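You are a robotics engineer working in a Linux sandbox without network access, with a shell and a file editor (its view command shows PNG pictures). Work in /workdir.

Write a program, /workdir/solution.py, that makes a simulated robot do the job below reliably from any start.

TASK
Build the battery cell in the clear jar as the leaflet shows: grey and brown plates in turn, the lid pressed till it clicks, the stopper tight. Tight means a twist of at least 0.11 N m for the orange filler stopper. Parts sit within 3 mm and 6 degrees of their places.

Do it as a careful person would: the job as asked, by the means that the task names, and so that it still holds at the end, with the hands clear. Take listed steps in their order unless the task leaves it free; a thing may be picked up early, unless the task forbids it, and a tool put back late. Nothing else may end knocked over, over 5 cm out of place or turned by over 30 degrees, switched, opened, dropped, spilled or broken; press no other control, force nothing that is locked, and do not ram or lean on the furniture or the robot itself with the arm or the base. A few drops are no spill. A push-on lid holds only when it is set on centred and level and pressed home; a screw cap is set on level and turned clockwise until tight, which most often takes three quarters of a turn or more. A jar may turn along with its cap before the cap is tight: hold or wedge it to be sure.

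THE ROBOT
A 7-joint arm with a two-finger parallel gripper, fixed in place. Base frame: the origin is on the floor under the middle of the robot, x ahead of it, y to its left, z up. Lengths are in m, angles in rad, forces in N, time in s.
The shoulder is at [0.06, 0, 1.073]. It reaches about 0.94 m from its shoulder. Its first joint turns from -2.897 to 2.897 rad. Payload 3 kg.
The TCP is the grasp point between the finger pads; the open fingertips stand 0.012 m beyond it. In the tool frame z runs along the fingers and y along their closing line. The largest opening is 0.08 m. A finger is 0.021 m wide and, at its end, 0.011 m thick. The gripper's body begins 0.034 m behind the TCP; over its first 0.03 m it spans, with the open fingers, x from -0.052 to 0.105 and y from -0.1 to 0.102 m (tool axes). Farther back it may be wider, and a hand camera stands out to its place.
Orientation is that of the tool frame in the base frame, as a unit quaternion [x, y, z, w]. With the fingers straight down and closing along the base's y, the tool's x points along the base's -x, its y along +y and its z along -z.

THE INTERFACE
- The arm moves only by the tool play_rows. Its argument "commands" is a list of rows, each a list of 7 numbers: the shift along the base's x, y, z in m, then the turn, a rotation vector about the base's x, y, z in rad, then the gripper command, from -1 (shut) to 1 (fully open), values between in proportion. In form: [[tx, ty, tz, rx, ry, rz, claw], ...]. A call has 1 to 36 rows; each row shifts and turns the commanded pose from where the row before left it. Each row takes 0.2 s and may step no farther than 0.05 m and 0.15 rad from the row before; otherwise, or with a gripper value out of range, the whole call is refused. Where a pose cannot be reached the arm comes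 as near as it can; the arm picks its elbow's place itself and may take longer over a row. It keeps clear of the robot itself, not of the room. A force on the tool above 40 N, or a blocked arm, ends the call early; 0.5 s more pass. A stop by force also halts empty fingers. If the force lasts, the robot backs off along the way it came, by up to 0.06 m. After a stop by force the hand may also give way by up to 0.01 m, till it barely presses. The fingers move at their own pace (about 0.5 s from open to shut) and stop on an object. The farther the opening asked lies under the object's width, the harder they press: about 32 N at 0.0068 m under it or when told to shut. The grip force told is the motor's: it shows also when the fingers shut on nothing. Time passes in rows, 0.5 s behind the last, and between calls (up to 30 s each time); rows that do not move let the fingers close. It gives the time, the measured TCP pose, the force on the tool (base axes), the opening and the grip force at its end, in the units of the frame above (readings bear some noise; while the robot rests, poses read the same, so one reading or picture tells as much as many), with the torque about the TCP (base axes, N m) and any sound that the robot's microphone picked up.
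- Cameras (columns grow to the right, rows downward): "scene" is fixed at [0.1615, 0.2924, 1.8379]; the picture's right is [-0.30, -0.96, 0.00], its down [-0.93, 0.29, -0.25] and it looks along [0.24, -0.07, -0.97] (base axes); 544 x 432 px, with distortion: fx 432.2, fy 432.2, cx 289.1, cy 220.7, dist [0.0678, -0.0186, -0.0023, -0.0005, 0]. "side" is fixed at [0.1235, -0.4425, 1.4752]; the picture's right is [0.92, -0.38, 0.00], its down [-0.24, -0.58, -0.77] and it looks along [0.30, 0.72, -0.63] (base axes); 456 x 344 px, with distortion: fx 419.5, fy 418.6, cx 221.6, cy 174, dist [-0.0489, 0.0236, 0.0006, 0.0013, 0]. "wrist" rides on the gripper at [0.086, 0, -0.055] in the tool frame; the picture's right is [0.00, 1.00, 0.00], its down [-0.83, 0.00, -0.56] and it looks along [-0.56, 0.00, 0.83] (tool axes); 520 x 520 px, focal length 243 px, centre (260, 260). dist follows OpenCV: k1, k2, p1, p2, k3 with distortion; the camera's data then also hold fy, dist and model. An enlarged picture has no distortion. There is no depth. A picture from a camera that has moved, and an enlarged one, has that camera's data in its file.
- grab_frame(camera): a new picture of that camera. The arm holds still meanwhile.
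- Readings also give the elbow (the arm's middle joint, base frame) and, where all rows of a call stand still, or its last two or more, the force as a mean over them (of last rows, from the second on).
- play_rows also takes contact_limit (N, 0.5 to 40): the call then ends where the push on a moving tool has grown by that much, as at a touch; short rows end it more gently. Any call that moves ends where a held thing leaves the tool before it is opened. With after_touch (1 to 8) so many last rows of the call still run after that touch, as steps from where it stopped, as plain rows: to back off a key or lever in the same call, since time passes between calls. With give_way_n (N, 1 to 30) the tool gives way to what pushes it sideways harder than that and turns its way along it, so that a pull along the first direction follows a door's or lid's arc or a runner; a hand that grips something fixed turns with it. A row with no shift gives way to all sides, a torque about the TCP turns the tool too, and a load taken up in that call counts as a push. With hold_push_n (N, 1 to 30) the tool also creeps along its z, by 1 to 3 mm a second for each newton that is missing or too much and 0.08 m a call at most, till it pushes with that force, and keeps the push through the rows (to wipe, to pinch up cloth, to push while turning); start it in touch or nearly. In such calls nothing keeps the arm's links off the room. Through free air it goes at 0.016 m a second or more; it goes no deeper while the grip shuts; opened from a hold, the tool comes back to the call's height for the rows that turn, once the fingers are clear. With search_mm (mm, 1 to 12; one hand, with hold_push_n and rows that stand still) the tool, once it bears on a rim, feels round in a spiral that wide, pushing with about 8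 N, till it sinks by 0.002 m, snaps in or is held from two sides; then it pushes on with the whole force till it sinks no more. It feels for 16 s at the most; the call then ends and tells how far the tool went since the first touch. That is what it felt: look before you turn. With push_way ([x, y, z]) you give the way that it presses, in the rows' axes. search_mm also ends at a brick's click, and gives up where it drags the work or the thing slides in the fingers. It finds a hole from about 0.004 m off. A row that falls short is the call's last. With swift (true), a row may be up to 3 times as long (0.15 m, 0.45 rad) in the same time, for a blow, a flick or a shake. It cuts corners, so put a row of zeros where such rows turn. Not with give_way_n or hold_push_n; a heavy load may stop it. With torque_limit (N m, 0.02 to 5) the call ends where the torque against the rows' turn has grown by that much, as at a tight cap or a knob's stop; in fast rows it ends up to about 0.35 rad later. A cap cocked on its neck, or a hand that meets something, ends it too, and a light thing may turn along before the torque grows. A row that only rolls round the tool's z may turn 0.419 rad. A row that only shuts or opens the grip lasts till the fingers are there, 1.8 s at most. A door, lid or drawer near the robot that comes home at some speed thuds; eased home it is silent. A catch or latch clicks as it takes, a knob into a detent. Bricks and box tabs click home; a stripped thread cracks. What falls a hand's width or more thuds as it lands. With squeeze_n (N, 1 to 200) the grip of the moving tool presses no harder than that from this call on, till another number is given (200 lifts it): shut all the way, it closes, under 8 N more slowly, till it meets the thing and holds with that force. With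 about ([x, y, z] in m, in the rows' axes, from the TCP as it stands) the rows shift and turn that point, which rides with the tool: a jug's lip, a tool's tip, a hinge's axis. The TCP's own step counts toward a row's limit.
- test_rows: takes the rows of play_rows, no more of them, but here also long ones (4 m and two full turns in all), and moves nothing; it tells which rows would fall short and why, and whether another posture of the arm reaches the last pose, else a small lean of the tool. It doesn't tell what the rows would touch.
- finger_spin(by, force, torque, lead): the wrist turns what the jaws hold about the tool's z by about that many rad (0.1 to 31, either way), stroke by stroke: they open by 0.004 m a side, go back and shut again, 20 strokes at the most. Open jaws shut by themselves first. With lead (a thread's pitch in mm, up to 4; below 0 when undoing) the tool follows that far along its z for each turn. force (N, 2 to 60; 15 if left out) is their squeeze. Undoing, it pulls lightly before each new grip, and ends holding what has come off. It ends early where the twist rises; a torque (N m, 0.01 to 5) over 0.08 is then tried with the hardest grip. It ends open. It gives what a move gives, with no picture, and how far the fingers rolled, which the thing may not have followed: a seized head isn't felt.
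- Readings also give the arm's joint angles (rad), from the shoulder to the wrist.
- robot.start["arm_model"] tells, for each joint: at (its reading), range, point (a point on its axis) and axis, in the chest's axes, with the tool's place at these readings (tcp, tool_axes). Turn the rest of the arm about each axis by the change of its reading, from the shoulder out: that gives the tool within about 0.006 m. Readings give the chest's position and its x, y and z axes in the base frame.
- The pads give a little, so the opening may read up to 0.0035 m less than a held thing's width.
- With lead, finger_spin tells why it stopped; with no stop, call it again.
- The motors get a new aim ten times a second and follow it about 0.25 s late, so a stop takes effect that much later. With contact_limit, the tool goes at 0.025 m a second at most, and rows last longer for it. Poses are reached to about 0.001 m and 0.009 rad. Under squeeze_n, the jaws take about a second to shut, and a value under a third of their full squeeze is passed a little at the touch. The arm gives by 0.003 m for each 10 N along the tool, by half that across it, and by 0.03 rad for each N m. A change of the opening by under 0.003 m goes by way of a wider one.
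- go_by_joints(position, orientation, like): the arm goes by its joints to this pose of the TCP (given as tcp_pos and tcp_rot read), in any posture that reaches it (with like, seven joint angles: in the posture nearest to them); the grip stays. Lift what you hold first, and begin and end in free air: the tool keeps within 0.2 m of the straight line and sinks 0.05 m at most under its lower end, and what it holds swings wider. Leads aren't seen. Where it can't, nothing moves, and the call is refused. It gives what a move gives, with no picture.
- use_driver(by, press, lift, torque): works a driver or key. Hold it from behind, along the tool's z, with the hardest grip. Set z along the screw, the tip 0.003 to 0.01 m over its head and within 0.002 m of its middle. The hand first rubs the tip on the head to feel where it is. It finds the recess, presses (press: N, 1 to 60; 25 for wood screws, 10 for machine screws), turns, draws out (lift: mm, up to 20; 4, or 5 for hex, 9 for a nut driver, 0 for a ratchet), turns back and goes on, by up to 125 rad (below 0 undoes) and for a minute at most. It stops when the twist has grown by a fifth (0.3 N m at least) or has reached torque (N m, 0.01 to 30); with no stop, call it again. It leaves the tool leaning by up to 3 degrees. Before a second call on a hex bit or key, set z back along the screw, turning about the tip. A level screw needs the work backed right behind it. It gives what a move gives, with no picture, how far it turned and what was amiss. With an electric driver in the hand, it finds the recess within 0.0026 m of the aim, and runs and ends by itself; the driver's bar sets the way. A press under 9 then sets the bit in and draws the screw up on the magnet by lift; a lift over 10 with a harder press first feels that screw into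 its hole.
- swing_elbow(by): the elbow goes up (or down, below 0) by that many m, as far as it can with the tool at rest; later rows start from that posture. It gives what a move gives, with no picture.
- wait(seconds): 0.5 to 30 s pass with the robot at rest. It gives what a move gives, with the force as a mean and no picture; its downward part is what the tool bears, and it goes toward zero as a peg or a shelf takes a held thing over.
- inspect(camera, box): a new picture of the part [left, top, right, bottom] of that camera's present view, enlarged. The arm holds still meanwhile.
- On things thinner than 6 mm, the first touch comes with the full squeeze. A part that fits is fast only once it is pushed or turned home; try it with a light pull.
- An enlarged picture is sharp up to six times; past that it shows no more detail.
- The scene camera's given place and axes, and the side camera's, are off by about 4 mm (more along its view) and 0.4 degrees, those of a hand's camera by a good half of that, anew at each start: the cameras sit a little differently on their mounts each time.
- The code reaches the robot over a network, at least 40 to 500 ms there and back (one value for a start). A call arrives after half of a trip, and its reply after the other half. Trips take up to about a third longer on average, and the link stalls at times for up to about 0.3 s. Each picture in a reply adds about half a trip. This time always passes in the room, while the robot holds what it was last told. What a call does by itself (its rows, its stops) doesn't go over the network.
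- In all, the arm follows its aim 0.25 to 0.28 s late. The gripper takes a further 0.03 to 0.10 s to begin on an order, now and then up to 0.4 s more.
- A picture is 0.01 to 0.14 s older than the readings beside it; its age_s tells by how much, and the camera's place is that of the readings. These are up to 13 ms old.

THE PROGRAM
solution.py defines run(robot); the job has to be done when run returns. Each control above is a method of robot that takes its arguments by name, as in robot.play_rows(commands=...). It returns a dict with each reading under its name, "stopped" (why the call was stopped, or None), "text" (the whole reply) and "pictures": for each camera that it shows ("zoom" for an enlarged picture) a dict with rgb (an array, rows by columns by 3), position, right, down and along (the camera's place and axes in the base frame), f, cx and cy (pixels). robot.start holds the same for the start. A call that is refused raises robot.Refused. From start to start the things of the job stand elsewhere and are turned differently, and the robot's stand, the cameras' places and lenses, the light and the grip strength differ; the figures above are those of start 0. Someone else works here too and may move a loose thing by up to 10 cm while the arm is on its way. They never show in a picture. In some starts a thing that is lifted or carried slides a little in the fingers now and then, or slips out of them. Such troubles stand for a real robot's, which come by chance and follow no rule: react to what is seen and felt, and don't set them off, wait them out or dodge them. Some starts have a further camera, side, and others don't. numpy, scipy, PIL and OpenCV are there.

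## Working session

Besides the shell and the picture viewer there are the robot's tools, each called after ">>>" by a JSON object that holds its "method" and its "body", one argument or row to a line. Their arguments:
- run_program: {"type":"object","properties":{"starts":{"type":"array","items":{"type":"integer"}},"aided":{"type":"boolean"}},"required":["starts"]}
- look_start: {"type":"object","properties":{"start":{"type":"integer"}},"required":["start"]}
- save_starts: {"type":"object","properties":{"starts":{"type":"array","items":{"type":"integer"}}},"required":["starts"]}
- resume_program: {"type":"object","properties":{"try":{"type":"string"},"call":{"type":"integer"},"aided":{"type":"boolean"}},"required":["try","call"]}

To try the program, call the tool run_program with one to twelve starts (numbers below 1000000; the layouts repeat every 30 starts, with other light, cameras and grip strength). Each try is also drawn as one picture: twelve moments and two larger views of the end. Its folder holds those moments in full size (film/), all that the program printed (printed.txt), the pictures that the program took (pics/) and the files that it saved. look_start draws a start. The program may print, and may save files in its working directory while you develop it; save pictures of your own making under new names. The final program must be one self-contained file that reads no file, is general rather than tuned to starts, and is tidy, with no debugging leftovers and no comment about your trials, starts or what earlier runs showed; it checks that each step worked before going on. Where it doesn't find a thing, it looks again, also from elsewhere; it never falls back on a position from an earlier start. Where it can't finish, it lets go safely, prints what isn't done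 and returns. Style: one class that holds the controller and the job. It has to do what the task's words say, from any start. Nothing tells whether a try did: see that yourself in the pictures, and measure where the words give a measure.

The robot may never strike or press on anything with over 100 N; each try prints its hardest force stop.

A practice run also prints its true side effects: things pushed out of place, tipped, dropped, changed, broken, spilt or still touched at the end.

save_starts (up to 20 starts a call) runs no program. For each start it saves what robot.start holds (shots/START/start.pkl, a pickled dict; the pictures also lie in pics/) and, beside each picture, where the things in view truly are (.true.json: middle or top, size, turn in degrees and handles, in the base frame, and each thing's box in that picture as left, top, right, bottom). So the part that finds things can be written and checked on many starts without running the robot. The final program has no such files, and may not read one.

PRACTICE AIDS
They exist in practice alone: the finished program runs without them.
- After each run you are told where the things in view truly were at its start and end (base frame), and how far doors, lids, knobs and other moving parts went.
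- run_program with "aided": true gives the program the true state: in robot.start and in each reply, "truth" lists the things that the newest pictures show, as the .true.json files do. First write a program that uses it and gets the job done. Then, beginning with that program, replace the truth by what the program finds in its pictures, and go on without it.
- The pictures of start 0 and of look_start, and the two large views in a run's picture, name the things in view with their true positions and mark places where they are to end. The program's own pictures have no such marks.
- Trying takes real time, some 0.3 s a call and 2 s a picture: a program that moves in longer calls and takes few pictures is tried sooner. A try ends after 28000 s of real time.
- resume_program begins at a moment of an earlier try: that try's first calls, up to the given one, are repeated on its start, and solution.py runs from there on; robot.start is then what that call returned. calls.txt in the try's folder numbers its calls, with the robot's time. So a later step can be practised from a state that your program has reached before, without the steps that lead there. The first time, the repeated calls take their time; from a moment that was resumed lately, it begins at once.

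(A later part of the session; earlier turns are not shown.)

```bash
cd /workdir; cat src/f_job.py
```

```text
    # ------------------------------------------------------------------ planning grasps

    def strain(self, tools, thing, opening, width):
        """How awkward it is to come to these tool poses and to leave them, with the fingers open and with them
        shut to `width`; infinite where it can't be done."""
        others = self.obstacles([thing])
        cost = np.full(len(tools), np.inf)
        which = np.flatnonzero(self.hand_gaps(tools, opening, self.table_box()) > 0.3 * MM)
        room = np.full(len(tools), 0.05)
        for back, gape in ((0, opening), (0, width), (0.02, opening), (0.045, opening), (HOVER, opening)):
            room[which] = np.minimum(room[which], self.hand_gaps(tools[which] @ pose(-Z * back), gape, others))
            which = which[room[which] > 1.5 * MM]
        if len(which):
            stations = np.concatenate([tools[which], tools[which] @ pose(-Z * HOVER), shifted(tools[which], Z * HOVER)])
            joints, reachable = self.inverse(stations)
            reachable &= self.arm_gaps(joints, tuple(np.concatenate(pair) for pair in zip(others, self.table_box()))) > 0.005
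            joints = joints.reshape(3, -1, 7)
            reachable = reachable.reshape(3, -1).all(0) & (np.ptp(joints, axis=0).max(1) < 1)
            tilt = np.arccos(np.clip(-tools[which, 2, 2], -1, 1))
            cost[which] = np.where(reachable, (tilt / (25 * DEG)) ** 2 + (tilt / (50 * DEG)) ** 4 + ((joints[0, :, 6] + 0.4) / 2.5) ** 2
                                   + 3 * np.maximum(1 - room[which] / 0.015, 0) ** 2, np.inf)
        return cost

    def grip_costs(self, thing, grips, places, taking):
        """The strain of taking the thing, or of letting go of it, by each grip in each of these poses."""
        costs = np.zeros((len(grips), len(places)))
        gapes = np.array([(g.opening if taking else g.release, g.width) for g in grips])
        for gape in np.unique(gapes, axis=0):
            which = np.flatnonzero((gapes == gape).all(1))
            tools = np.array([at @ (grips[k].take if taking else grips[k].tool) for k in which for at in places])
            costs[which] = self.strain(tools, thing, *gape).reshape(len(which), -1)
        return costs

    def best_pair(self, thing, grips, costs, berths):
        """Of grips with their costs so far, and berths for the thing, the cheapest pair: (cost, grip, berth)."""
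        best = (np.inf, None, None)
        order = np.argsort(costs)[:np.isfinite(costs).sum() if berths else 0]
        extra = np.array([berth.cost for berth in berths])
        for some in np.array_split(order, len(order) * len(berths) // 200 + 1):
            if len(some) and costs[some[0]] + extra.min() + 0.2 < best[0]:
                total = self.grip_costs(thing, [grips[k] for k in some], [self.where(berth) for berth in berths], False)
                total += costs[some, None] + extra
                row, column = np.unravel_index(total.argmin(), total.shape)
                best = min(best, (total[row, column], grips[some[row]], berths[column]), key=lambda entry: entry[0])
        return best

    def takes(self, thing):
        """The grips for a thing as it lies, and what each of them costs. After mishaps, chance varies the choice."""
        grips, costs = [], []
        for more in (GRIPS[thing.kind], SPARE_GRIPS[thing.kind]):
            if min(costs, default=np.inf) > AWKWARD:
                grips += more
                costs += list(self.grip_costs(thing, more, [thing.pose], True)[:, 0] + [g.cost for g in more])
        return grips, costs + self.random.uniform(0, 1.5 * min(thing.losses, 4), len(costs))

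    def hemmed_in(self, stopper):
        """Whether the stopper is easier to take now than when the finished cell stands beside it."""
        if stopper.pose is None or np.linalg.norm(self.middle(stopper) - self.middle(self.things["jar"])) > 0.2:
            return False
        parts = [thing for thing in self.things.values() if thing.kind in GRIPS and thing is not stopper]
        poses, seats = [part.pose for part in parts], dict(STEPS)
        for part in parts:
            part.pose = self.where(seats[part.kind][0])
        later = self.takes(stopper)[1].min()
        for part, at in zip(parts, poses):
            part.pose = at
        self.log("hemmed", later, later > AWKWARD and self.takes(stopper)[1].min())
        return later > AWKWARD and self.takes(stopper)[1].min() < later - 1

    def free_spots(self, thing):
        """A few points on the table with much room round them; best where it was bare from the start."""
        points, from_edge, bare = self.chart
        room = np.minimum(point_gaps(points, self.obstacles([thing])).min(1), from_edge - 0.01) - thing.shape.radius
        awkward = np.abs(np.linalg.norm((points - self.shoulder)[:, :2], axis=1) - 0.53)
        merit = (np.minimum(room, 0.08) + 0.3 * np.minimum(bare - thing.shape.radius, 0.02) - 1.5 * awkward ** 2
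                 - 0.1 * np.linalg.norm(points - self.things["base"].pose[:3, 3], axis=1))
        spots = []
        for k in np.argsort(-merit):
            if room[k] > 0.01 and len(spots) < 3 and all(np.linalg.norm(points[k] - spot) > 0.14 for spot in spots):
                spots.append(points[k])
        return spots

    def stands(self, thing, seats):
        """Berths in which a part can be set down to be taken anew, each with the cost of going on from there."""
        stands = self.free_slots(thing)
        for spot, rest, yaw in product(self.free_spots(thing), STANDS[thing.kind], np.arange(0, 360, 30) * DEG):
            at = pose(turn=Z * yaw) @ pose(turn=rest)
            at[:3, 3] = spot - [*(at[:2, :3] @ thing.shape.middle), lowest(thing.shape, at) - 1.5 * MM]
            stands.append(SimpleNamespace(host="base", at=np.linalg.inv(self.things["base"].pose) @ at, depth=0, slide=0))
        seat_costs = self.grip_costs(thing, GRIPS[thing.kind], [self.where(seat) for seat in seats[::len(seats) // 8 + 1]], False).min(1)
        order = np.argsort(seat_costs + [g.cost for g in GRIPS[thing.kind]])[:80]
        grips = [GRIPS[thing.kind][k] for k in order]
        if stands:
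            costs = self.grip_costs(thing, grips, [self.where(stand) for stand in stands], True)
            for stand, cost in zip(stands, (costs.T + seat_costs[order] + [g.cost for g in grips]).min(1)):
                stand.cost = DETOUR + min(cost, self.random.uniform(40, 50))
        return stands

    def plan(self, thing, grips, costs, seats, aside):
        """The best grip and the berth to go to with it: a seat, unless a detour is easier or the thing is to go `aside`."""
        best = self.best_pair(thing, grips, costs, [] if aside else seats)
        if best[0] > costs.min() + DETOUR + 3:
            best = min(best, self.best_pair(thing, grips, costs, self.stands(thing, seats)), key=lambda entry: entry[0])
        self.log("plan", thing.name, round(best[0], 2), best[1] and (round(best[1].width, 4), best[1].tool[:3, 2], best[2].host))
        return best[1:]

    def choose(self, parts, seats, aside):
        """The part to take next and its grip: one that lies about goes first, unless it has proved hard to take."""
        def turn(thing):
            if thing.rack:
                return 3 + np.linalg.norm(self.middle(thing) - self.shoulder)
            return thing.losses if np.linalg.norm((self.middle(thing) - self.middle(self.things["jar"]))[:2]) > 0.07 else 0

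        for thing in sorted(parts, key=turn):
            grips, costs = self.takes(thing)
            if np.isfinite(costs.min()):
                return thing, self.plan(thing, grips, costs, seats, aside)[0] or grips[costs.argmin()]
        self.lose(parts[0], "can't be taken as it lies")

    # ------------------------------------------------------------------ handling parts

    def hold(self, thing, at, hang, askew):
        """Notes that the fingers are shut on a thing, which sits so in the tool's frame."""
        self.opening, thing.rack, thing.done = 0.0, None, False
        self.held = SimpleNamespace(thing=thing, at=at, width=self.width, askew=askew, tries=0, squeezes=list(LOOSE_SQUEEZES) * hang)

    def pick(self, thing, chosen):
        """Takes hold of a thing, looking at it twice on the way, and lifts it clear."""
        self.opening = chosen.opening
        self.travel(thing.pose @ chosen.take @ pose(-Z * HOVER))
        view = self.confirm(thing, spread(4, 0.5, 1, 4), 8 * MM)
        if view:
            self.move(thing.pose @ chosen.take @ pose(-Z * 0.028), 0.005, contact_limit=8)
        if not view or not self.confirm(thing, spread(1, 0.5, 1, 1), 3 * MM, [view]):
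            self.lose(thing, "is not where it was")
        target = thing.pose @ chosen.take
        self.follow([target @ pose(-Z * back) for back in np.linspace(0.026, 0, 8)], contact_limit=5)
        if 1.3 * MM < self.off(target) < 3.5 * MM:
            self.follow([target], contact_limit=5)
        if self.off(target) < 3.5 * MM:
            if chosen.feel.any():
                self.follow(self.line(self.tool, shifted(target, thing.pose[:3, :3] @ chosen.feel), 0.5 * MM), contact_limit=3)
            self.set_opening(0)
        self.log("grip", thing.name, self.width, difference(target, self.tool) / spread(1, 1, 1, 1))
        if not max(chosen.width - 4 * MM, MM) < self.width < chosen.width + (2.5 + 12 * abs(chosen.twist)) * MM:
            self.back_off(chosen.opening)
            self.lose(thing, "is not between the fingers")
        askew = chosen.twist != 0 and self.width > chosen.width + MM
        self.hold(thing, pose(turn=Z * (0 if askew else chosen.twist)) @ np.linalg.inv(self.tool) @ thing.pose, chosen.hang, askew)
        self.held.at[1, 3] -= place(self.held.at, chosen.centre[None])[0, 1]
        heights = np.array([shifted(self.tool, Z * rise) for rise in np.arange(0.035, 0.16, 0.01)])
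        clear = gaps_between(boxes_of(thing.shape, heights @ self.held.at), self.obstacles([thing])) > 0.02
        self.move(heights[clear.argmax()], 0.012)

    def swung_poses(self, thing, view):
        """The likeliest few poses, by colour, into which the held thing may have slid or swung."""
        maps = [self.evidence(view, [other for other in self.placed() if other is not thing])]
        seats = self.held.at[None]
        for scale in (1, 0.3, 0.1):
            steps = self.random.normal(size=(3000, 6)) * [5 * MM, 0, 7 * MM, 0, 0.9, 0] * scale
            tries = nudged(np.eye(4), steps, 0.008 * Z) @ self.random.choice(seats, len(steps))
            scores = self.colour_score(thing.shape, self.tool @ tries, maps, by_pixels=True)[0]
            seats = tries[fittest(place(tries, thing.shape.middle[None])[:, 0], scores, 4 * MM, 30 if scale > 0.1 else 4)]
        return self.tool @ seats

    def measure_held(self, host=None, wide=False):
        """Finds how the held thing sits between the fingers, and follows the thing that it is to go into.
        That it has slid is believed only if the picture bears this out well."""
        thing = self.held.thing
        view = self.look(thing, 0.1 if wide else 0.02)
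        closing = self.tool[:3, 1]
        sideways = unit(np.cross(closing, -Z))
        axes = np.column_stack([sideways, closing, np.cross(sideways, closing)])
        before, found = self.tool @ self.held.at, []
        starts = [(before, False, 2.5 * MM), (before, True, 12 * MM)]
        starts += [(start, True, 5 * MM) for start in self.swung_poses(thing, view)] if wide else []
        for thing.pose, slid, reach in starts:
            doubt = spread(0.3, 0.4, 0.5, 0.5) + slid * np.array([1.5 * MM, 0.3 * MM, 6 * MM, 0.5 * DEG, 3 * DEG, DEG])
            support = self.fit(thing, [view], doubt, reach, axes)
            found.append((support - slid * max(0.05, (0.8 - support) / 2), thing.pose))
        merit, thing.pose = max(found, key=lambda entry: entry[0])
        share = self.judge(thing, [view])
        self.log("held", thing.name, [round(f[0], 2) for f in found], round(share, 2), (difference(before, thing.pose).reshape(2, 3) @ axes).ravel() / spread(1, 1, 1, 1))
        if merit < 0.25 or (not wide and (merit < 0.4 or share < 0.6)):
            thing.pose = before
            if not wide:
                return self.measure_held(host, True)
        self.held.at = np.linalg.inv(self.tool) @ thing.pose
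        if host in self.things and host != "base":
            self.refit(self.things[host], view)

    def go_over_free_spot(self):
        """Takes the held part to just over a free spot of the table, with the hand upright."""
        thing = self.held.thing
        tools = np.array([pose(spot, Z * yaw) @ DOWN for spot in self.free_spots(thing) for yaw in np.arange(0, 360, 30) * DEG])
        if len(tools) == 0:
            raise RuntimeError("there is no free spot on the table")
        tools[:, 2, 3] += max(place(self.held.at, thing.shape.corners)[:, 2].max(), 0.012) + 0.006
        target = tools[self.strain(tools, thing, self.held.width + RELEASE, self.held.width).argmin()]
        self.travel(shifted(target, Z * 0.02))
        self.follow(self.line(self.tool, target, 2 * MM), contact_limit=3)

    def lay_down(self):
        """Lets go of the held part on the table, as it is."""
        thing = self.held.thing
        self.go_over_free_spot()
        self.follow(self.line(self.tool, shifted(self.tool, -Z * 0.008), MM), contact_limit=3)
        self.back_off(self.held.width + APPROACH)
        self.lose(thing, "had to be laid down")

    def let_hang(self):
        """Lifts the held part off a free spot with the grip eased, so that it swings upright."""
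        thing = self.held.thing
        self.go_over_free_spot()
        self.squeeze(self.held.squeezes.pop(0))
        self.move(shifted(self.tool, Z * (self.table + 0.115 - self.tool[2, 3])), 0.005)
        self.squeeze(200)
        swing = np.arctan2(self.held.at[0, 2], -self.held.at[2, 2])
        thing.pose = self.tool @ nudged(np.eye(4), np.r_[0, 0, 0, Y * swing], 0.008 * Z) @ self.held.at
        self.held.at = np.linalg.inv(self.tool) @ thing.pose
        self.measure_held(wide=True)
        self.measure_held()

    def lower(self, berth):
        """Lowers the held thing into a berth by feel, trying a little to each side. True once it is there."""
        thing, depth = self.held.thing, berth.depth
        enough = 1.5 * MM if berth.host == "jar" else 3.5 * MM

        def tool_at(height, aside=np.zeros(3)):
            return shifted(self.where(berth) @ pose(aside), Z * height) @ np.linalg.inv(self.held.at)

        def left():
            return (thing.pose - self.where(berth))[2, 3]

        self.travel(tool_at(depth + 0.025))
        for aside in np.array([(0, 0, 0), (0, 0, 0), (0, 1, 0), (0, -1, 0), (1, 0, 0), (-1, 0, 0)]) * MM:
            self.measure_held(berth.host)
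            self.move(tool_at(depth + 0.005, aside), 0.005, contact_limit=8)
            if thing.kind == "stopper":
                self.squeeze(4)  # so that it can settle on its thread without prying at the lid
            for limit in (3, 5) if thing.kind == "stopper" else (6, 12, 16):
                heights = [left()]
                while heights[-1] > -3 * MM:
                    heights.append(heights[-1] - (5 * MM if 9 * MM < heights[-1] < depth - 8 * MM else 1.5 * MM))
                self.follow([tool_at(height, aside) for height in heights[1:]], contact_limit=limit)
                self.log("lower", thing.name, limit, round(left() / MM, 1), self.force, self.sounds)
                if left() > enough:
                    self.measure_held()
                if left() < enough:
                    return True
                if left() > depth - 4 * MM:
                    break
            if thing.kind == "stopper" and self.follow(self.line(self.tool, shifted(self.tool, Z * 5 * MM), 0.5 * MM), contact_limit=4):
                return True  # its thread has caught
            self.move(shifted(self.tool, Z * (depth + 0.02 - left())), 0.008)
        return False

    def snapped(self):
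        """Whether the lid was heard to snap on, and not to pop off since."""
        return self.sounds.rfind("snap") > self.sounds.rfind("pop")

    def press_home(self):
        """Presses down on the lid until it snaps."""
        for limit in (15, 25, 30):
            if not self.snapped():
                self.follow(self.line(self.tool, shifted(self.tool, -Z * 0.012), MM), contact_limit=limit)
                self.log("press", limit, self.tool[2, 3], self.force, self.sounds)

    def back_off(self, opening):
        """Opens the fingers and draws them back."""
        self.held = None
        self.set_opening(opening)
        self.move(self.tool @ pose(-Z * 0.045), 0.015)

    def set_down(self, berth):
        """Puts the held thing into a berth, lets go of it and looks where it is."""
        thing = self.held.thing
        if not self.lower(berth):
            raise RuntimeError(f"the {thing.name} does not go into its place")
        if thing.kind == "lid" and berth.host == "jar":
            self.press_home()
        self.back_off(self.held.width + RELEASE)
        thing.pose = shifted(thing.pose, -Z * berth.slide)
        if not self.confirm(thing, spread(1.5, 1.5, 1.5, 1.5), 4 * MM):
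            self.lose(thing, "did not stay where it was put")

    def seated(self, thing, seats):
        """Whether the thing's pose is that of a seat."""
        errors = [difference(self.where(seat) @ pose(thing.shape.middle), thing.pose @ pose(thing.shape.middle))
                  for seat in seats if not seat.slide]
        error = min(errors, key=lambda e: abs(e[5]))
        self.log("seated", thing.name, error / spread(1, 1, 1, 1)) if np.linalg.norm(error[:3]) < 0.02 else None
        if thing.kind == "lid":
            return self.snapped()
        if thing.kind == "stopper":
            return np.linalg.norm(error[:2]) < 4 * MM and error[2] < 4 * MM and np.linalg.norm(error[3:5]) < 10 * DEG
        return np.linalg.norm(error[:3]) < 2.8 * MM and np.linalg.norm(error[3:5]) < 4 * DEG and abs(error[5]) < 5.5 * DEG

    # ------------------------------------------------------------------ the job

    def put(self, seats, aside):
        """Brings the held part to a seat. If that fails twice, to where it can be taken anew; in the end it is just laid down."""
        self.measure_held()
        while self.held.squeezes and self.held.at[2, 2] > -np.cos(33 * DEG):
            self.let_hang()
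        self.held.tries += 1
        holding = SimpleNamespace(tool=np.linalg.inv(self.held.at), width=self.held.width, release=self.held.width + RELEASE)
        _, berth = self.plan(self.held.thing, [holding], np.zeros(1), seats, aside or self.held.askew or self.held.tries > 2)
        if berth and self.held.tries <= 4:
            self.set_down(berth)
        else:
            self.lay_down()

    def advance(self, kind, seats, aside):
        """Does the next thing that brings a part of this kind nearer to its seat, or `aside`. True once one is there."""
        parts = [thing for thing in self.things.values() if thing.kind == kind and not thing.done]
        if not self.held:
            for thing in parts:
                if thing.pose is None:
                    self.search(thing, seats)
                if not aside and self.seated(thing, seats):
                    thing.done = True
                    return True
            if kind == "stopper" and not self.study(parts[0]):
                return False
            if aside and not self.hemmed_in(parts[0]):
                return True
            self.pick(*self.choose(parts, seats, aside))
        self.put(seats, aside)
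        return False

    def persist(self, step, *arguments):
        """Repeats a step until it reports success."""
        trouble = "it did not succeed"
        for _ in range(ATTEMPTS):
            try:
                if step(*arguments):
                    return
            except (RuntimeError, self.robot.Refused) as error:
                trouble = str(error)
                if self.collisions >= COLLISIONS:
                    break
                print(f"Trying again, as {trouble}.")
        raise RuntimeError(trouble)

    def straddle(self, height, ways):
        """Brings the open fingers down round the stopper, to a height in the lid's frame, closing along that of the
        `ways` which leaves the wrist room to turn."""
        tools = self.things["lid"].pose @ np.array([g.tool for way in ways for g in grip((0, 0, height / MM), way, 0, 0)])
        self.opening = STOPPER_WIDTH + APPROACH
        costs = self.strain(tools, self.things["stopper"], self.opening, self.opening) + 5 * (self.inverse(tools)[0][:, 6] - SPIN_START) ** 2
        self.travel(tools[costs.argmin()] @ pose(-Z * 0.035), 0.6 * MM)
        self.move(tools[costs.argmin()], 0.005, 0.6 * MM, contact_limit=6)

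    def press_lid_again(self):
        """Snaps a lid that has come loose on again, with a finger on either side of the stopper."""
        self.straddle(58 * MM, [Y])
        self.press_home()
        self.back_off(self.opening)
        self.confirm(self.things["lid"], spread(1, 2, 1, 1), 4 * MM)
        if not self.snapped():
            raise RuntimeError("the lid does not snap on")

    def stopper_height(self):
        return (self.things["stopper"].pose - self.things["lid"].pose)[2, 3]

    def spin(self, by, **options):
        """Turns the stopper, holding it so high that the fingers pass over the posts, and measures it anew.
        Returns whether the twist rose."""
        stopper = self.things["stopper"]
        self.straddle(self.stopper_height() + 28.5 * MM, ROUND)
        reply = self.note(self.robot.finger_spin(by=by, lead=PITCH * np.sign(by), **options))
        self.log("spin", reply["stopped"], reply["fingers rolled"], self.joints)
        self.back_off(self.opening)
        if not self.confirm(stopper, spread(1, 4, 1, 1), 7 * MM) or not self.seated(stopper, STEPS[-1][1]):
            stopper.done = False
            self.lose(stopper, "is not on the filler neck")
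        self.log("height", self.stopper_height())
        return "twist" in str(reply["stopped"])

    def tighten(self):
        """Screws the stopper in. True once it has gone down its thread and the twist has risen, with the lid on.
        A stopper that binds too early is turned back, and so is one that got tight on a loose lid."""
        if not self.things["stopper"].done:
            self.persist(self.advance, *STEPS[-1], False)
        if not self.snapped():
            self.press_lid_again()
        if not self.spin(20, torque=TWIST):
            return False
        if not self.snapped():
            self.press_lid_again()
            self.spin(-1)
        elif self.stopper_height() > SCREWED_DOWN:
            self.spin(-2 * np.pi)
        else:
            return True

    def withdraw(self):
        """Sets down what the hand still holds, and takes the hand away from the work."""
        if self.held:
            self.put(dict(STEPS)[self.held.thing.kind], True)
        else:
            self.set_opening(max(self.width, self.opening))
            self.travel(pose(self.shoulder + [0.42 * np.cos(self.work), 0.42 * np.sin(self.work), 0.07], Z * self.work) @ DOWN, 0.01)
            return True

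    def log(self, *words):
        pass

    def run(self):
        to_do = [f"the {kind}" for kind, _ in STEPS] + ["tightening the stopper"]
        try:
            self.persist(self.survey)
            for kind, seats in STEPS:
                if not self.snapped() and self.hemmed_in(self.things["stopper"]):
                    self.persist(self.advance, *STEPS[-1], True)
                self.persist(self.advance, kind, seats, False)
                to_do.pop(0)
            self.persist(self.tighten)
            print("The cell is built.")
        except RuntimeError as trouble:
            print(f"Giving up, as {trouble}. Not done: {', '.join(to_do)}.")
        try:
            self.persist(self.withdraw)
        except RuntimeError as trouble:
            print(f"The hand could not be cleared, as {trouble}.")


def run(robot):
    CellBuilder(robot).run()
```

```bash
cd /workdir; cat src/d_see.py
```

```text
    # ------------------------------------------------------------------ seeing

    def view_of(self, picture):
        given = np.eye(4)
        given[:3] = np.column_stack([picture[key] for key in ("right", "down", "along", "position")])
        return SimpleNamespace(given=given, f=picture["f"], centre=np.array([picture["cx"], picture["cy"]]),
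                               rgb=cv2.GaussianBlur(picture["rgb"].astype(np.float32), (0, 0), 0.7),
                               hand=self.hand_things(self.tool, self.width), chance=None)

    def project(self, view, points):
        """Pixels and depths of points."""
        local = place(np.linalg.inv(view.given @ self.mount_error).astype(points.dtype), points)
        depth = np.maximum(local[..., 2], 1e-3)
        return local[..., :2] * (view.f / depth[..., None]) + view.centre.astype(points.dtype), depth

    def rays(self, view, pixels):
        """The camera's place, and the rays through pixels, each of depth 1."""
        camera = view.given @ self.mount_error
        return camera[:3, 3], np.column_stack([(pixels - view.centre) / view.f, np.ones(len(pixels))]) @ camera[:3, :3].T

    def trace(self, view, pixels, things, through_glass=False):
        """What the models put at these pixels: depth, colour, normal and the number of the thing."""
        eye, rays = self.rays(view, pixels)
        nearness = np.maximum(rays[:, 2] / (self.table - 2 * MM - eye[2]), 1e-3)
        colour, normal, owner = np.full(len(rays), TABLE), np.tile(Z, (len(rays), 1)), np.full(len(rays), -1)
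        ways = unit(rays)
        for number, thing in enumerate(things + view.hand):
            turn, shape = thing.pose[:3, :3], thing.shape
            towards = turn @ shape.middle + thing.pose[:3, 3] - eye
            for near in batches(np.flatnonzero(towards @ towards - (ways @ towards) ** 2 < shape.radius ** 2), 20000):
                found, face = cast(shape, (eye - thing.pose[:3, 3]) @ turn, rays[near] @ turn, through_glass)
                wins = found > nearness[near]
                near, face = near[wins], face[wins]
                nearness[near], colour[near], owner[near] = found[wins], shape.colours[face], number
                normal[near] = shape.planes[face, :3] @ turn.T
        return 1 / nearness, colour, normal, owner

    def chances(self, rgb):
        """For each pixel and colour of the palette, how well they agree, from 0 to 1."""
        logs = np.log(rgb + 4) - self.table_shade
        tint = np.stack([logs[..., 0] - logs[..., 1], logs[..., 2] - logs[..., 1], logs.mean(-1)], -1)
        trust = np.minimum(np.exp((tint[..., 2:] + 0.5) * [1.1, 1.1, 0]), 1)
        misfit = np.stack([(((tint - mean) * scale * trust) ** 2).sum(-1) for mean, scale in PALETTE], -1)
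        agreement = (1 + misfit / 6) ** -4
        agreement[..., LEAD] = np.maximum(agreement[..., LEAD], 0.7 * agreement[..., BLACK])  # lead looks black in shade
        return (agreement / np.maximum(agreement.max(-1, keepdims=True), 0.008)).astype(np.float32)

    def edge_clues(self, thing, view, reach):
        """The thing's visible edge points, each with the picture's best edges within `reach` of it."""
        things = [thing] + [other for other in self.placed() if other is not thing]
        camera = view.given @ self.mount_error
        points = place(thing.pose, thing.shape.edges[:, 0])
        along, left, right = np.moveaxis(thing.shape.edges[:, 1:] @ thing.pose[:3, :3].T, 1, 0)
        sight = unit(points - camera[:3, 3])
        faces_left, faces_right = (left * sight).sum(1) < 0, (right * sight).sum(1) < 0
        sheet = np.cross(sight, along)
        pixels, depth = self.project(view, points)
        keep = (faces_left != faces_right) | (faces_left & ((left * right).sum(1) < 0.8))
        keep &= (np.linalg.norm(sheet, axis=1) > 0.25) & (depth > 0.03)
        keep &= np.all((pixels > 5) & (pixels < np.array(view.rgb.shape[1::-1]) - 6), axis=1)
        points, pixels, depth, sheet = points[keep], pixels[keep], depth[keep], sheet[keep]
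        across = unit(sheet @ camera[:3, :2])
        traced = self.trace(view, np.vstack([pixels, pixels - 2.5 * across, pixels + 2.5 * across]), things, True)
        far, colour, normal, owner = (np.stack(np.split(values, 3)) for values in traced)
        keep = (far[0] > depth - 1.2 * MM) & np.any(owner[1:] == 0, axis=0) & np.all(owner < len(things), axis=0)
        keep &= (colour[1] != colour[2]) | ((normal[1] * normal[2]).sum(1) < 0.8)
        if keep.sum() < 6:
            return None
        points, pixels, across, colour, owner = points[keep], pixels[keep], across[keep], colour[1:, keep], owner[1:, keep]
        size = depth[keep] / view.f
        steps = np.arange(-int(reach / size.min()) - 6, int(reach / size.min()) + 7)
        line = pixels[:, None] + steps[:, None] * across[:, None]
        sideways = across[:, None, ::-1] * [1, -1]
        profile = np.mean([cv2.remap(view.rgb, (line + k * sideways).astype(np.float32), None, cv2.INTER_LINEAR,
                                     borderMode=cv2.BORDER_REPLICATE) for k in (-1.5, 0, 1.5)], axis=0)
        slope = np.linalg.norm(profile[:, 4:-2] - profile[:, 2:-4], axis=-1)
        contrast = (slope / (0.05 * profile[:, 3:-3].mean(-1) + 2.5)) ** 2
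        strength = contrast / (contrast + 1)
        chance = np.pad(self.chances(profile), ((0, 0), (0, 0), (0, 1)))
        rows = np.arange(len(points))
        for side, beside in enumerate((chance[:, :-6], chance[:, 6:])):
            mine, other = beside[rows, :, colour[side]], beside[rows, :, colour[1 - side]]
            mine[colour[side] == ANY] = 1
            expected = (owner[side] == 0) | (colour[0] == colour[1])
            strength *= 0.2 + 0.8 * np.where(expected[:, None], mine, 1 - other * (1 - mine))
        before, peak, after = slope[:, :-2], slope[:, 1:-1], slope[:, 2:]
        strength = strength[:, 1:-1] * ((peak > before) & (peak >= after))
        offset = steps[4:-4] + 0.5 * (after - before) / np.maximum(2 * peak - before - after, 1e-6)
        best = np.argsort(-strength, axis=1)[:, :4]
        way = np.column_stack([across, -((pixels - view.centre) * across).sum(1) / view.f]) @ camera[:3, :3].T
        return SimpleNamespace(points=points, way=way, offsets=offset[rows[:, None], best] * size[:, None],
                               strengths=strength[rows[:, None], best], blur=np.maximum(0.8 * size, 0.25 * MM),
                               weight=np.full(len(points), min(1.0, 60 / len(points))), camera=camera)

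    def fit(self, thing, views, doubt, reach, axes=np.eye(3), calibrate=False):
        """Moves a thing's pose onto the edges in the views. `doubt` tells how far off it may be
        (shift and turn, along `axes`). With `calibrate` the camera's mount is fitted as well.
        Returns the share of its visible edges that the pictures bear out."""
        basis = np.kron(np.eye(2), axes) * doubt
        known = np.zeros(12 if calibrate else 6)
        reaches = [max(reach / 2.2 ** k, 1.2 * MM) for k in range(int(np.log(max(reach / MM, 1)) / 0.79) + 2)]
        for reach in reaches:
            clues = [clue for clue in (self.edge_clues(thing, view, reach) for view in views) if clue]
            if not clues:
                return 0.0
            middle = place(thing.pose, thing.shape.middle[None])
            slopes = []
            for clue in clues:
                slope = [np.hstack([clue.way, np.cross(clue.points - middle, clue.way)]) @ basis]
                if calibrate:
                    lever = np.cross(clue.points - clue.camera[:3, 3], clue.way)
                    slope.append(-np.hstack([clue.way @ clue.camera[:3, :3], lever @ clue.camera[:3, :3]]) * MOUNT_SPREAD)
                slopes.append(np.hstack(slope))
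            offsets, strengths, blur, weight = (np.concatenate([getattr(clue, key) for clue in clues])
                                                for key in ("offsets", "strengths", "blur", "weight"))
            step, support = self.best_step(np.vstack(slopes), offsets, strengths, blur, weight, known, reach)
            known += step
            thing.pose = nudged(thing.pose, basis @ step[:6], thing.shape.middle)
            if calibrate:
                self.mount_error = self.mount_error @ pose(*np.split(step[6:] * MOUNT_SPREAD, 2))
        return support

    def best_step(self, slopes, offsets, strengths, blur, weight, known, reach):
        """The step, in units of its spread, that brings most edge points onto edges of the picture."""
        def agreement(steps, tolerance):
            miss = (offsets - (steps @ slopes.T)[..., None]) / np.maximum(blur, tolerance)[:, None]
            return strengths * np.exp(-0.5 * np.minimum(miss ** 2, 40))

        step = np.zeros(len(known))
        stiffness = slopes.T @ (slopes * weight[:, None])
        scatter = np.linalg.cholesky(np.linalg.inv(stiffness / weight.sum() * len(step) / reach ** 2 * 3 + np.eye(len(step))))
        for scale in (1, 0.5, 0.25) if reach > 1.5 * MM else ():
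            tries = step + np.vstack([0 * step, self.random.normal(size=(250, len(step))) @ scatter.T * scale])
            merit = agreement(tries, reach * scale / 4).max(-1) @ weight - 0.25 * ((known + tries) ** 2).sum(1)
            step = tries[merit.argmax()]
        for tolerance in np.geomspace(reach / 5, reach / 10, 6):
            share = agreement(step, 1.5 * np.maximum(blur, tolerance))
            share *= (weight / np.maximum(blur, tolerance) ** 2 / (share.sum(1) + 0.15))[:, None]
            step = np.linalg.solve(slopes.T @ (slopes * share.sum(1)[:, None]) + np.eye(len(step)),
                                   slopes.T @ (share * offsets).sum(1) - known)
        return step, agreement(step, 2 * blur).max(1) @ weight / weight.sum()

    def evidence(self, view, known):
        """Maps of how much better each colour explains the picture than the known things do, and of their depth."""
        stride = 1 if view.f < 400 else 3
        if view.chance is None:
            view.chance = self.chances(view.rgb[::stride, ::stride]).astype(np.float16)
        chance = view.chance.astype(np.float32)
        rows, columns = np.indices(chance.shape[:2], np.int16)
        pixels = np.column_stack([columns.ravel(), rows.ravel()]) * stride
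        depth, colour, _, owner = (values.reshape(*rows.shape, -1)[..., 0] for values in self.trace(view, pixels, known))
        glassy = colour == GLASS
        depth[glassy], colour[glassy] = self.trace(view, pixels[glassy.ravel()], known, True)[:2]
        expected = np.take_along_axis(chance, np.minimum(colour, ORANGE)[..., None], -1)
        expected[glassy] = np.maximum(expected[glassy], chance[glassy, CREAM, None])  # glass looks milky
        gain = np.maximum(chance - np.maximum(expected, 0.3), -0.45)
        printed = [number for number, thing in enumerate(known) if thing.kind == "leaflet"]
        gain[(colour == ANY) & ~glassy | np.isin(owner, printed)] = 0
        bare = cv2.morphologyEx(np.uint8(chance[..., TABLE] > 0.8), cv2.MORPH_OPEN, np.ones((7, 7)))
        table = np.zeros_like(bare)
        if bare.any():
            cv2.fillConvexPoly(table, cv2.convexHull(cv2.findNonZero(bare)), 1)
        beyond = ((table == 0) & (owner < 0))[..., None] & (np.arange(len(PALETTE)) != CREAM)
        gain[beyond] = np.minimum(gain[beyond], 0)
        return SimpleNamespace(view=view, stride=stride, gain=np.pad(gain.astype(np.float16), ((1, 1), (1, 1), (0, 0))),
                               depth=np.pad(depth.astype(np.float32), 1), pixels=pixels, counts=np.pad((gain != 0).any(-1), 1))

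    def colour_score(self, shape, poses, maps, every=1, by_pixels=False):
        """For each pose: the evidence that the shape gathers there, and the most it could."""
        spots, colours = shape.spots[::every], shape.spot_colours[::every]
        gathered, most = np.zeros((2, len(poses)))
        for chunk in batches(np.arange(len(poses)), 1000):
            points = place(poses[chunk].astype(np.float32), spots)
            for seen in maps:
                sight = np.einsum("nij,ni->nj", poses[chunk, :3, :3], seen.view.given[:3, 3] - poses[chunk, :3, 3])
                area = shape.spot_areas[:, ::every][((sight - shape.middle) @ SIGHTS.T).argmax(1)]
                pixels, depth = self.project(seen.view, points)
                column, row = (np.clip(pixels[..., k] / seen.stride + 1.5, 0, seen.depth.shape[1 - k] - 1).astype(int)
                               for k in (0, 1))
                area = area / (depth ** 2 if by_pixels else 1) * (depth < seen.depth[row, column] + 0.012)
                gathered[chunk] += (area * seen.gain[row, column, colours]).sum(1)
                most[chunk] += (area * seen.counts[row, column]).sum(1) * 0.7
        return gathered, most + 1e-9

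    def guesses(self, shape, maps, rests, count):
        """Poses that put some spot of the shape on a pixel of its colour. Without `rests`, in any posture."""
        poses = np.tile(np.eye(4), (count, 1, 1))
        if rests is None:
            poses[:, :3, :3] = Rotation.random(count, random_state=self.random).as_matrix()
        else:
            yaw = Rotation.from_rotvec(self.random.uniform(-np.pi, np.pi, (count, 1)) * Z)
            poses[:, :3, :3] = (yaw * Rotation.from_rotvec(self.random.choice(np.array(rests, float), count))).as_matrix()
        poses[:, 2, 3] = self.table - lowest(shape, poses)
        if rests is None:
            poses[:, 2, 3] += self.random.choice([0, 0, 0, 0.01, 0.026, 0.026, 0.026, 0.05, 0.09, 0.11, 0.135], count)
        spot = self.random.integers(len(shape.spots), size=count)
        points = place(poses, shape.spots[spot, None])[:, 0]
        source = self.random.integers(len(maps), size=count)
        for (number, seen), colour in product(enumerate(maps), np.unique(shape.spot_colours)):
            which = np.flatnonzero((source == number) & (shape.spot_colours[spot] == colour))
            weights = np.maximum(cv2.blur(seen.gain[1:-1, 1:-1, colour].astype(float), (5, 5)), 0).ravel() ** 2 + 1e-12
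            eye, rays = self.rays(seen.view, seen.pixels[self.random.choice(len(weights), len(which), p=weights / weights.sum())])
            reach = (points[which, 2] - eye[2]) / np.minimum(rays[:, 2], -0.05)
            poses[which, :2, 3] = (eye + rays * reach[:, None] - points[which])[:, :2]
        return poses

    def supported(self, shape, poses):
        """For each pose, whether the shape is low enough to rest on the table or on a thing beside it."""
        frames, halves = self.obstacles([thing for thing in self.placed() if thing.kind == "leaflet"])
        tops = frames[:, 2, 3] + (np.abs(frames[:, 2, :3]) * halves).sum(1)
        beside = cdist(place(poses, shape.middle[None])[:, 0, :2], frames[:, :2, 3]) < shape.radius + halves.max(1)
        return lowest(shape, poses) < np.where(beside, tops, self.table).max(1) + 5 * MM

    def hunt(self, shape, maps, rests, near=None):
        """The likeliest few poses of a shape by colour, if given within (point, radius) `near`."""
        poses = self.guesses(shape, maps, rests, 12000 if rests else 80000)
        poses = poses[self.supported(shape, poses)]
        if near is not None:
            poses = poses[np.linalg.norm(place(poses, shape.middle[None])[:, 0, :2] - near[0][:2], axis=1) < near[1]]
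        if len(poses) == 0:
            return []
        scores = self.colour_score(shape, poses, maps, 4, not rests)[0]
        freedom = np.array([1, 1, 0, 0, 0, 1]) if rests else np.ones(6)
        for keep, scale in zip((240, 240, 160, 120, 80, 60, 50, 50, 40, 40), np.geomspace(0.25, 0.025, 10)):
            poses = poses[fittest(place(poses, shape.middle[None])[:, 0], scores, shape.radius * 0.7, keep)]
            steps = self.random.normal(size=(len(poses), 14 if rests else 30, 6)) * freedom * scale
            steps *= self.random.uniform(0.3, 1.2, steps.shape[:2] + (1,)) * np.repeat([shape.radius * 0.7, 1], 3)
            steps[:, 0] = 0
            steps[:, 1] = [0, 0, 0, 0, 0, np.pi]
            tries = nudged(np.repeat(poses, steps.shape[1], 0), steps.reshape(-1, 6), shape.middle)
            tries[:, 2, 3] += np.maximum(self.table - lowest(shape, tries), 0)
            merit = self.colour_score(shape, tries, maps, 2 if keep > 100 else 1, not rests)[0]
            merit = (merit * self.supported(shape, tries)).reshape(steps.shape[:2])
            poses, scores = tries[merit.argmax(1) + np.arange(len(poses)) * steps.shape[1]], merit.max(1)
        corners, best = place(poses, shape.corners), []
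        for k in np.argsort(-scores):
            nearby = np.linalg.norm((corners - corners[k]).mean(1), axis=1) < shape.radius
            if (scores[k] > max(0.75 * scores[nearby].max(), 0.3 * scores.max(), 0)
                    and all(np.abs(corners[k] - corners[other]).max() > shape.radius / 4 for other in best)):
                best.append(k)
        best = np.array(best, int)
        return list(poses[best[fittest(corners[best].mean(1), scores[best], shape.radius, 6 if rests else 8)]])
```

```bash
cd /workdir; cat src/e_find.py
```

```text
    # ------------------------------------------------------------------ finding things

    def look(self, thing=None, margin=0.015):
        """A picture from the wrist camera, enlarged round a thing if one is given."""
        if thing is not None:
            self.wrist.given = self.tool @ self.mount
            pixels, depth = self.project(self.wrist, place(thing.pose, thing.shape.corners))
            size = self.wrist.rgb.shape[0]
            half = min(max(np.ptp(pixels, axis=0).max() / 2 + margin * self.wrist.f / depth.mean(), 44), size / 2)
            centre = np.clip((pixels.min(0) + pixels.max(0)) / 2, half, size - half)
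            box = [int(edge) for edge in (*(centre - half), *(centre + half))]
            view = self.view_of(self.robot.inspect(camera="wrist", box=box)["pictures"]["zoom"])
        else:
            view = self.view_of(self.robot.grab_frame(camera="wrist")["pictures"]["wrist"])
        self.tool = view.given @ np.linalg.inv(self.mount)
        return view

    def bearing(self, point):
        return np.arctan2(*(point - self.shoulder)[1::-1])

    def face(self, point, distance, heading, lean=0.0):
        """Takes the camera to look at a point, as nearly as it can from this distance, heading and lean."""
        changes = np.array(list(product(range(-90, 91, 15), range(-45, 16, 15), (0, 0.03, 0.07, 0.12))))
        changes = changes[np.argsort((changes / [40, 20, 0.04]) ** 2 @ np.ones(3))]
        tools = np.array([pose(turn=Z * (heading + turn * DEG)) @ pose(turn=Y * (lean + tip * DEG)) @ DOWN for turn, tip, _ in changes])
        cameras = tools @ self.mount
        tools[:, :3, 3] = point - cameras[:, :3, 3] - cameras[:, :3, 2] * (distance + changes[:, 2:])
        for some in np.array_split(tools, 8):
            joints, reachable = self.inverse(some)
            for tool in some[reachable & (self.gaps(some, joints) > 0.03)][:3]:
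                if self.route(tool, 0.025):
                    return self.travel(tool, 0.01)
        raise RuntimeError("there is no place to look from")

    def learn_table_shade(self, view):
        """Colours are judged against the table's: it is the bluest large surface in sight."""
        logs = np.log(view.rgb[:330].reshape(-1, 3) + 4)
        blueness = logs[:, 2] - logs[:, 1]
        blue = blueness > np.quantile(blueness, 0.9) - 0.025
        self.table_shade = np.median(logs[blue], axis=0)

    def work_bearing(self):
        """The direction in which the wooden fixtures stand, from the scene camera."""
        view = self.view_of(self.robot.start["pictures"]["scene"])
        self.learn_table_shade(view)
        view.hand = []
        seen = self.evidence(view, [])
        wood = cv2.erode(np.uint8(seen.gain[1:-1, 1:-1, WOOD] > 0.5), np.ones((2, 2))).ravel() > 0
        if wood.sum() < 20:
            return self.work
        eye, rays = self.rays(view, seen.pixels[wood])
        return self.bearing(np.mean(eye + rays * (self.table - eye[2]) / rays[:, 2:], axis=0))

    def overview(self, turns, radius=0.42):
        """Wide pictures of the table from high up, at these bearings from the middle of the work."""
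        views = []
        for bearing in self.work + np.array(turns):
            above = self.shoulder + [radius * np.cos(bearing), radius * np.sin(bearing), 0.07]
            self.travel(pose(above, Z * bearing) @ DOWN, 0.01)
            views.append(self.look())
        return views

    def samples(self, thing, view):
        """Pixels strewn over a thing, the colours that the models put there, and whether nothing hides the thing there."""
        pixels = self.project(view, place(thing.pose, thing.shape.spots))[0].round()
        pixels = pixels[np.all((pixels >= 0) & (pixels < view.rgb.shape[1::-1]), axis=1)]
        _, colour, _, owner = self.trace(view, pixels, [thing] + [other for other in self.placed() if other is not thing])
        return pixels.astype(int), colour, owner == 0

    def plausible(self, thing, views):
        """Whether a fair part of the thing shows in some view, and it is neither in the table,
        nor in another part's place, nor behind the leaflet."""
        if thing.kind in GRIPS and lowest(thing.shape, thing.pose) < self.table - 6 * MM:
            return False
        for other in self.placed():
            x, y, _ = place(np.linalg.inv(other.pose), self.middle(thing)[None])[0]
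            if other.kind == "leaflet" and other is not thing and y > 0 and abs(x) < other.shape.corners[:, 0].max() + 0.03:
                return False
            if other.kind in GRIPS and other is not thing and np.linalg.norm(self.middle(other) - self.middle(thing)) < 6 * MM:
                return False
        return max(self.samples(thing, view)[2].sum() for view in views) > 0.25 * len(thing.shape.spots)

    def judge(self, thing, views):
        """The share of the thing's pixels that have the colour they should have; 0 if red and blue are swapped."""
        agreement, marks = [[0]], [[0]]
        for view in views:
            pixels, colour, shown = self.samples(thing, view)
            (column, row), colour = pixels[shown & (colour < ANY)].T, colour[shown & (colour < ANY)]
            chance = self.chances(view.rgb[row, column])
            chance[:, CREAM] = np.maximum(chance[:, CREAM], 0.7 * chance[:, BROWN])  # cream looks brown in shade
            agreement.append(chance[np.arange(len(row)), colour])
            marks += [(chance[:, own] - chance[:, other])[colour == own] for own, other in ((RED, BLUE), (BLUE, RED))]
        return np.concatenate(agreement).mean() * (np.concatenate(marks).mean() > -0.1)

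    def find(self, thing, views, rests, near=None, hints=()):
        """Gives the thing the pose that suits the views best, of those hunted and those hinted at.
        Returns its merit, 0 if none will do."""
        thing.pose = None
        maps = [self.evidence(view, self.placed()) for view in views]
        found, slack = [], max(thing.shape.radius / 12, 5 * MM)
        for thing.pose in [*hints, *self.hunt(thing.shape, maps, rests, near)]:
            support = self.fit(thing, views, spread(slack / MM, 0.5, 0.01, 5) if rests else spread(5, 5, 8, 8), 1.2 * slack)
            (gathered,), (most,) = self.colour_score(thing.shape, thing.pose[None], maps, by_pixels=not rests)
            share = self.judge(thing, views)
            self.log("  cand", thing.name, self.middle(thing) * 1000, round(gathered / most, 2), round(support, 2), round(share, 2), self.plausible(thing, views))
            gathered = max(gathered, most * (support * share - 0.25))  # clear edges make up for doubtful colours
            if gathered > 0.15 * most and support > 0.38 and share > 0.3 and self.plausible(thing, views):
                found.append(SimpleNamespace(pose=thing.pose, middle=self.middle(thing), gathered=gathered,
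                                             merit=(gathered / most + 2 * support) / 3))
        for entry in found:
            nearby = [other.gathered for other in found if np.linalg.norm(other.middle - entry.middle) < thing.shape.radius]
            entry.merit *= (entry.gathered / max(nearby)) ** 0.35 * (entry.gathered / max(other.gathered for other in found)) ** 0.15
        best = max(found, key=lambda entry: entry.merit, default=SimpleNamespace(pose=None, merit=0))
        self.log("find", thing.name, rests is None, np.sort([e.merit * 100 for e in found])[::-1], best.merit and best.middle * 1000)
        thing.pose = best.pose
        return best.merit

    def must_find(self, thing, views):
        """Finds a fixture, if need be with further pictures from elsewhere."""
        for turns, radius in (((), 0), ((-0.3, 0.3), 0.55), ((-1, 1), 0.42)):
            views += self.overview(turns, radius)
            if self.find(thing, views, RESTS[thing.kind]):
                return
        raise RuntimeError(f"the {thing.name} is not to be seen")

    def survey(self):
        """Finds everything on the table, and measures the jar and the camera's mount closely."""
        self.things = {}
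        self.work = self.work_bearing()
        views = self.overview((-0.5, 0, 0.5))
        all_views = views + self.overview((0.4, 0, -0.4), 0.62)
        self.learn_table_shade(views[1])
        self.find(self.add("leaflet", "leaflet"), all_views, RESTS["leaflet"])
        racks = [self.add(kind, kind) for kind in ("brown rack", "grey rack")]
        for rack in racks:
            rack.shape = self.loaded_shape(rack, self.slots(rack))
            self.must_find(rack, views)
        self.must_find(self.add("base", "base"), views)
        self.measure_jar()
        for rack in racks:
            self.stock(rack)
        for kind in ("lid", "stopper", "rest", "short strap", "long strap"):
            self.find(self.add(kind, kind), all_views, RESTS[kind])
        self.chart_table(all_views)
        stopper = self.things["stopper"]
        if stopper.pose is None:
            self.search(stopper, [])
        elif np.linalg.norm(self.middle(stopper) - self.middle(self.things["jar"])) < 0.14:
            self.study(stopper)
        return True

    def chart_table(self, views):
        """Notes points of the table within reach, how far each is from the edge, and how far it is bare round each."""
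        ticks = np.arange(-1.2, 1.2, 0.01)
        grid = np.stack(np.meshgrid(ticks, ticks, [self.table]), -1)[:, :, 0]
        bare = np.zeros(grid.shape[:2], np.uint8)
        for view in views:
            column, row = np.moveaxis(self.project(view, grid)[0].clip(-1, len(view.rgb)).astype(int) + 1, -1, 0)
            bare |= np.pad(self.chances(view.rgb)[..., TABLE], 1)[row, column] > 0.8
        bare = 0.01 * cv2.distanceTransform(bare, cv2.DIST_L2, 3)
        edges = ConvexHull(grid[bare > 0.025, :2]).equations
        grid, bare = grid[::2, ::2], bare[::2, ::2]
        from_edge = 0.02 - (grid[..., :2] @ edges[:, :2].T + edges[:, 2]).max(-1)
        useful = (from_edge > 0.03) & (np.linalg.norm((grid - self.shoulder)[..., :2], axis=-1) < 0.8)
        self.chart = grid[useful], from_edge[useful], bare[useful]

    def measure_jar(self):
        base = self.things["base"]
        jar = self.add("jar", "jar", base.pose @ pose(12 * MM * Z))
        target = self.middle(jar) + 0.02 * Z
        sides = [jar.pose @ pose(turn=Z * quarter * np.pi / 2) for quarter in range(4)]
        facing = max((np.arctan2(side[1, 1], side[0, 1]) for side in sides), key=lambda a: np.cos(a - self.bearing(target)))
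        views = []
        for stations in (((-70, 0), (0, -25), (0, 25), (70, 0)), ((130, 0), (180, 0))):
            for turn, lean in stations:
                self.face(target, 0.17, facing + turn * DEG, lean * DEG)
                views.append(self.look(jar))
            gathered, most = self.colour_score(jar.shape, np.array(sides), [self.evidence(view, []) for view in views])
            jar.pose = sides[gathered.argmax()]
            self.log("labels", gathered / most)
            if (gathered / most)[gathered.argmax()] > 0.1:
                break
        base.pose = jar.pose @ pose(-12 * MM * Z)
        self.fit(base, views, spread(5, 3, 0.01, 2), 10 * MM, calibrate=True)
        jar.pose = base.pose @ pose(12 * MM * Z)
        support = self.fit(jar, views, spread(1.5, 2, 0.02, 1), 2.5 * MM, calibrate=True)
        self.log("jar", support, difference(np.eye(4), self.mount_error) / spread(1, 1, 1, 1))
        if support < 0.4:
            raise RuntimeError("the jar can't be measured")
        self.jar_home = jar.pose
        base.pose = jar.pose @ pose(-12 * MM * Z)
        for thing in self.placed():
            if thing is not jar and thing is not base:
                thing.pose = shifted(thing.pose, Z * (base.pose[2, 3] - self.table))
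        self.table = base.pose[2, 3]
        self.work = self.bearing(target)

    def slots(self, rack):
        """The poses of plates in a rack, in its frame."""
        count = round(np.ptp(SHAPES[rack.kind].corners[:, 1]) / 0.04)
        return [pose([0, 0.04 * (k - (count - 1) / 2), 0.006]) for k in range(count)]

    def loaded_shape(self, rack, plates):
        """A rack together with plates at these poses in it."""
        solids = SHAPES[rack.kind.replace("rack", "plate")].solids
        return make_shape(*SHAPES[rack.kind].solids,
                          *[(colour, place(at, corners * MM) / MM) for at in plates for colour, corners in solids])

    def stock(self, rack):
        """Looks closely at a rack and enters its plates."""
        middle = self.middle(rack)
        heading = min((np.arctan2(*(rack.pose[1::-1, 1] * side)) for side in (1, -1)), key=lambda a: -np.cos(a - self.bearing(middle)))
        self.face(middle, 0.28, heading)
        close = [self.look(rack)]
        flips = np.array([rack.pose, rack.pose @ pose(turn=Z * np.pi)])
        supports = []
        for k in (0, 1):
            rack.pose = flips[k]
            supports.append(self.fit(rack, close, spread(5, 0.5, 0.05, 2), 8 * MM) + self.judge(rack, close))
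            flips[k] = rack.pose
        self.log("stock", rack.name, supports)
        rack.pose, rack.shape = flips[np.argmax(supports)], SHAPES[rack.kind]
        kind = rack.kind.replace("rack", "plate")
        for number, slot in enumerate(self.slots(rack), 1):
            plate = self.add(f"{kind} {number}", kind, rack.pose @ slot)
            plate.rack, plate.slot = rack, slot

    def confirm(self, thing, doubt, reach, earlier=()):
        """Takes a picture of a thing where it should be and refines its pose, also by `earlier` views.
        Returns the view, or None if the thing isn't there."""
        before, view = thing.pose, self.look(thing)
        support = self.fit(thing, [view], doubt, reach)
        share = self.judge(thing, [view])
        self.log("confirm", thing.name, round(support, 2), round(share, 2), difference(before, thing.pose) / spread(1, 1, 1, 1))
        if support < 0.35 or share < 0.4:
            thing.pose = before
            return None
        if earlier:
            self.fit(thing, [view, *earlier], doubt, 2 * MM)
        self.refit(self.things["jar"], view)
        return view

    def refit(self, thing, view):
        """Follows a thing that may have shifted a little, as the jar does in its base."""
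        last = thing.pose
        if thing.kind == "jar":
            thing.pose = self.jar_home
        clues = self.edge_clues(thing, view, 2 * MM)
        if not clues or len(clues.points) < 60 or self.fit(thing, [view], spread(0.6, 0.05, 0.01, 0.5), 2 * MM) < 0.45:
            thing.pose = last

    def views_round(self, point, distance, thing=None):
        """Pictures of a place from three sides."""
        views = []
        for turn in (-55, 0, 55):
            self.face(point, distance, self.bearing(point) + turn * DEG)
            views.append(self.look(thing, 0.04))
        return views

    def vacant(self, thing, slots, room):
        """Those of the slots that have no other plate within `room`."""
        taken = np.array([place(other.pose, CENTRE_OF_PLATE)[0] for other in self.placed() if "plate" in other.kind and other is not thing] + [-Z])
        return [slot for slot in slots if np.linalg.norm(taken - place(self.where(slot), CENTRE_OF_PLATE), axis=1).min() > room]

    def free_slots(self, thing):
        """The berths that a plate's rack has free."""
        if "plate" not in thing.kind:
            return []
        rack = self.things[thing.kind.replace("plate", "rack")]
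        return self.vacant(thing, [berth for slot in self.slots(rack) for berth in berths(rack.name, slot[:3, 3] / MM, 0, 20, 2)], 0.02)

    def recognise(self, plate, views):
        """Whether a plate stands in a slot. Little of its colour shows there, so this goes by its edges."""
        found = []
        for slot in self.free_slots(plate) + self.vacant(plate, JAR_SLOTS, 4 * MM):
            plate.pose = self.where(slot)
            found.append((self.fit(plate, views, spread(0.8, 0.5, 1, 0.8), 2.5 * MM) * self.judge(plate, views), plate.pose))
        clarity, plate.pose = max(found, key=lambda entry: entry[0])
        self.log("recognise", plate.name, np.sort([f[0] * 100 for f in found])[:-4:-1], self.middle(plate) * 1000)
        return clarity > 0.52

    def locate(self, thing, views, near, hints=()):
        """Finds a thing however it lies; the postures in which it can rest on the table are favoured."""
        if "plate" in thing.kind and self.recognise(thing, views):
            return True
        found = [(self.find(thing, views, None, near, hints), thing.pose)]
        found += [(self.find(thing, views, [rest], near) * 1.04, thing.pose) for rest in RESTS[thing.kind]]
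        thing.pose = max(found, key=lambda entry: entry[0])[1]
        return thing.pose is not None

    def study(self, thing):
        """Looks at a thing closely to tell how it lies. The lid is so nearly square that it is tried both ways."""
        middle = self.middle(thing)
        hints = [thing.pose @ pose(turn=Z * turn * DEG) for turn in ((0, 90) if thing.kind == "lid" else (0,))]
        return self.locate(thing, self.views_round(middle, 0.22, thing), (middle, 0.06), hints)

    def follow_rack(self, rack):
        """Finds a rack anew with the plates that stand in it. True if it has been moved."""
        plates, before = [thing for thing in self.things.values() if thing.rack is rack], rack.pose
        views = self.views_round(self.middle(rack), 0.38)
        for plate in plates:
            plate.pose = None
        rack.shape = self.loaded_shape(rack, [plate.slot for plate in plates])
        if not self.find(rack, views, RESTS[rack.kind], (before[:3, 3], 0.15), [before]):
            rack.pose = before
        if rack.pose[:3, 0] @ before[:3, 0] < 0:
            rack.pose = rack.pose @ pose(turn=Z * np.pi)
        rack.shape = SHAPES[rack.kind]
        for plate in plates:
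            plate.pose = rack.pose @ plate.slot
        return np.abs(place(rack.pose, rack.shape.corners) - place(before, rack.shape.corners)).max() > 4 * MM

    def search(self, thing, seats):
        """Finds a thing that is not where it was: first round its last place, then all over the table."""
        self.set_opening(max(self.opening, 0.03))
        if thing.rack and self.follow_rack(thing.rack):
            return
        thing.rack = thing.pose = None
        if thing.last is not None:
            hints = [at for at in map(self.where, seats[:2]) if np.linalg.norm((at[:3, 3] - thing.last)[:2]) < 0.06]
            views = self.views_round(np.r_[thing.last[:2], self.table + 0.04], 0.33)
            if self.locate(thing, views, (thing.last, 0.2), hints) and self.study(thing):
                return
        for turns, radius in (((-0.6, 0, 0.6), 0.42), ((0.45, 0, -0.45), 0.62), ((-1.1, 1.1), 0.5)):
            if self.locate(thing, self.overview(turns, radius), None) and self.study(thing):
                return
        raise RuntimeError(f"the {thing.name} is not to be seen")
```

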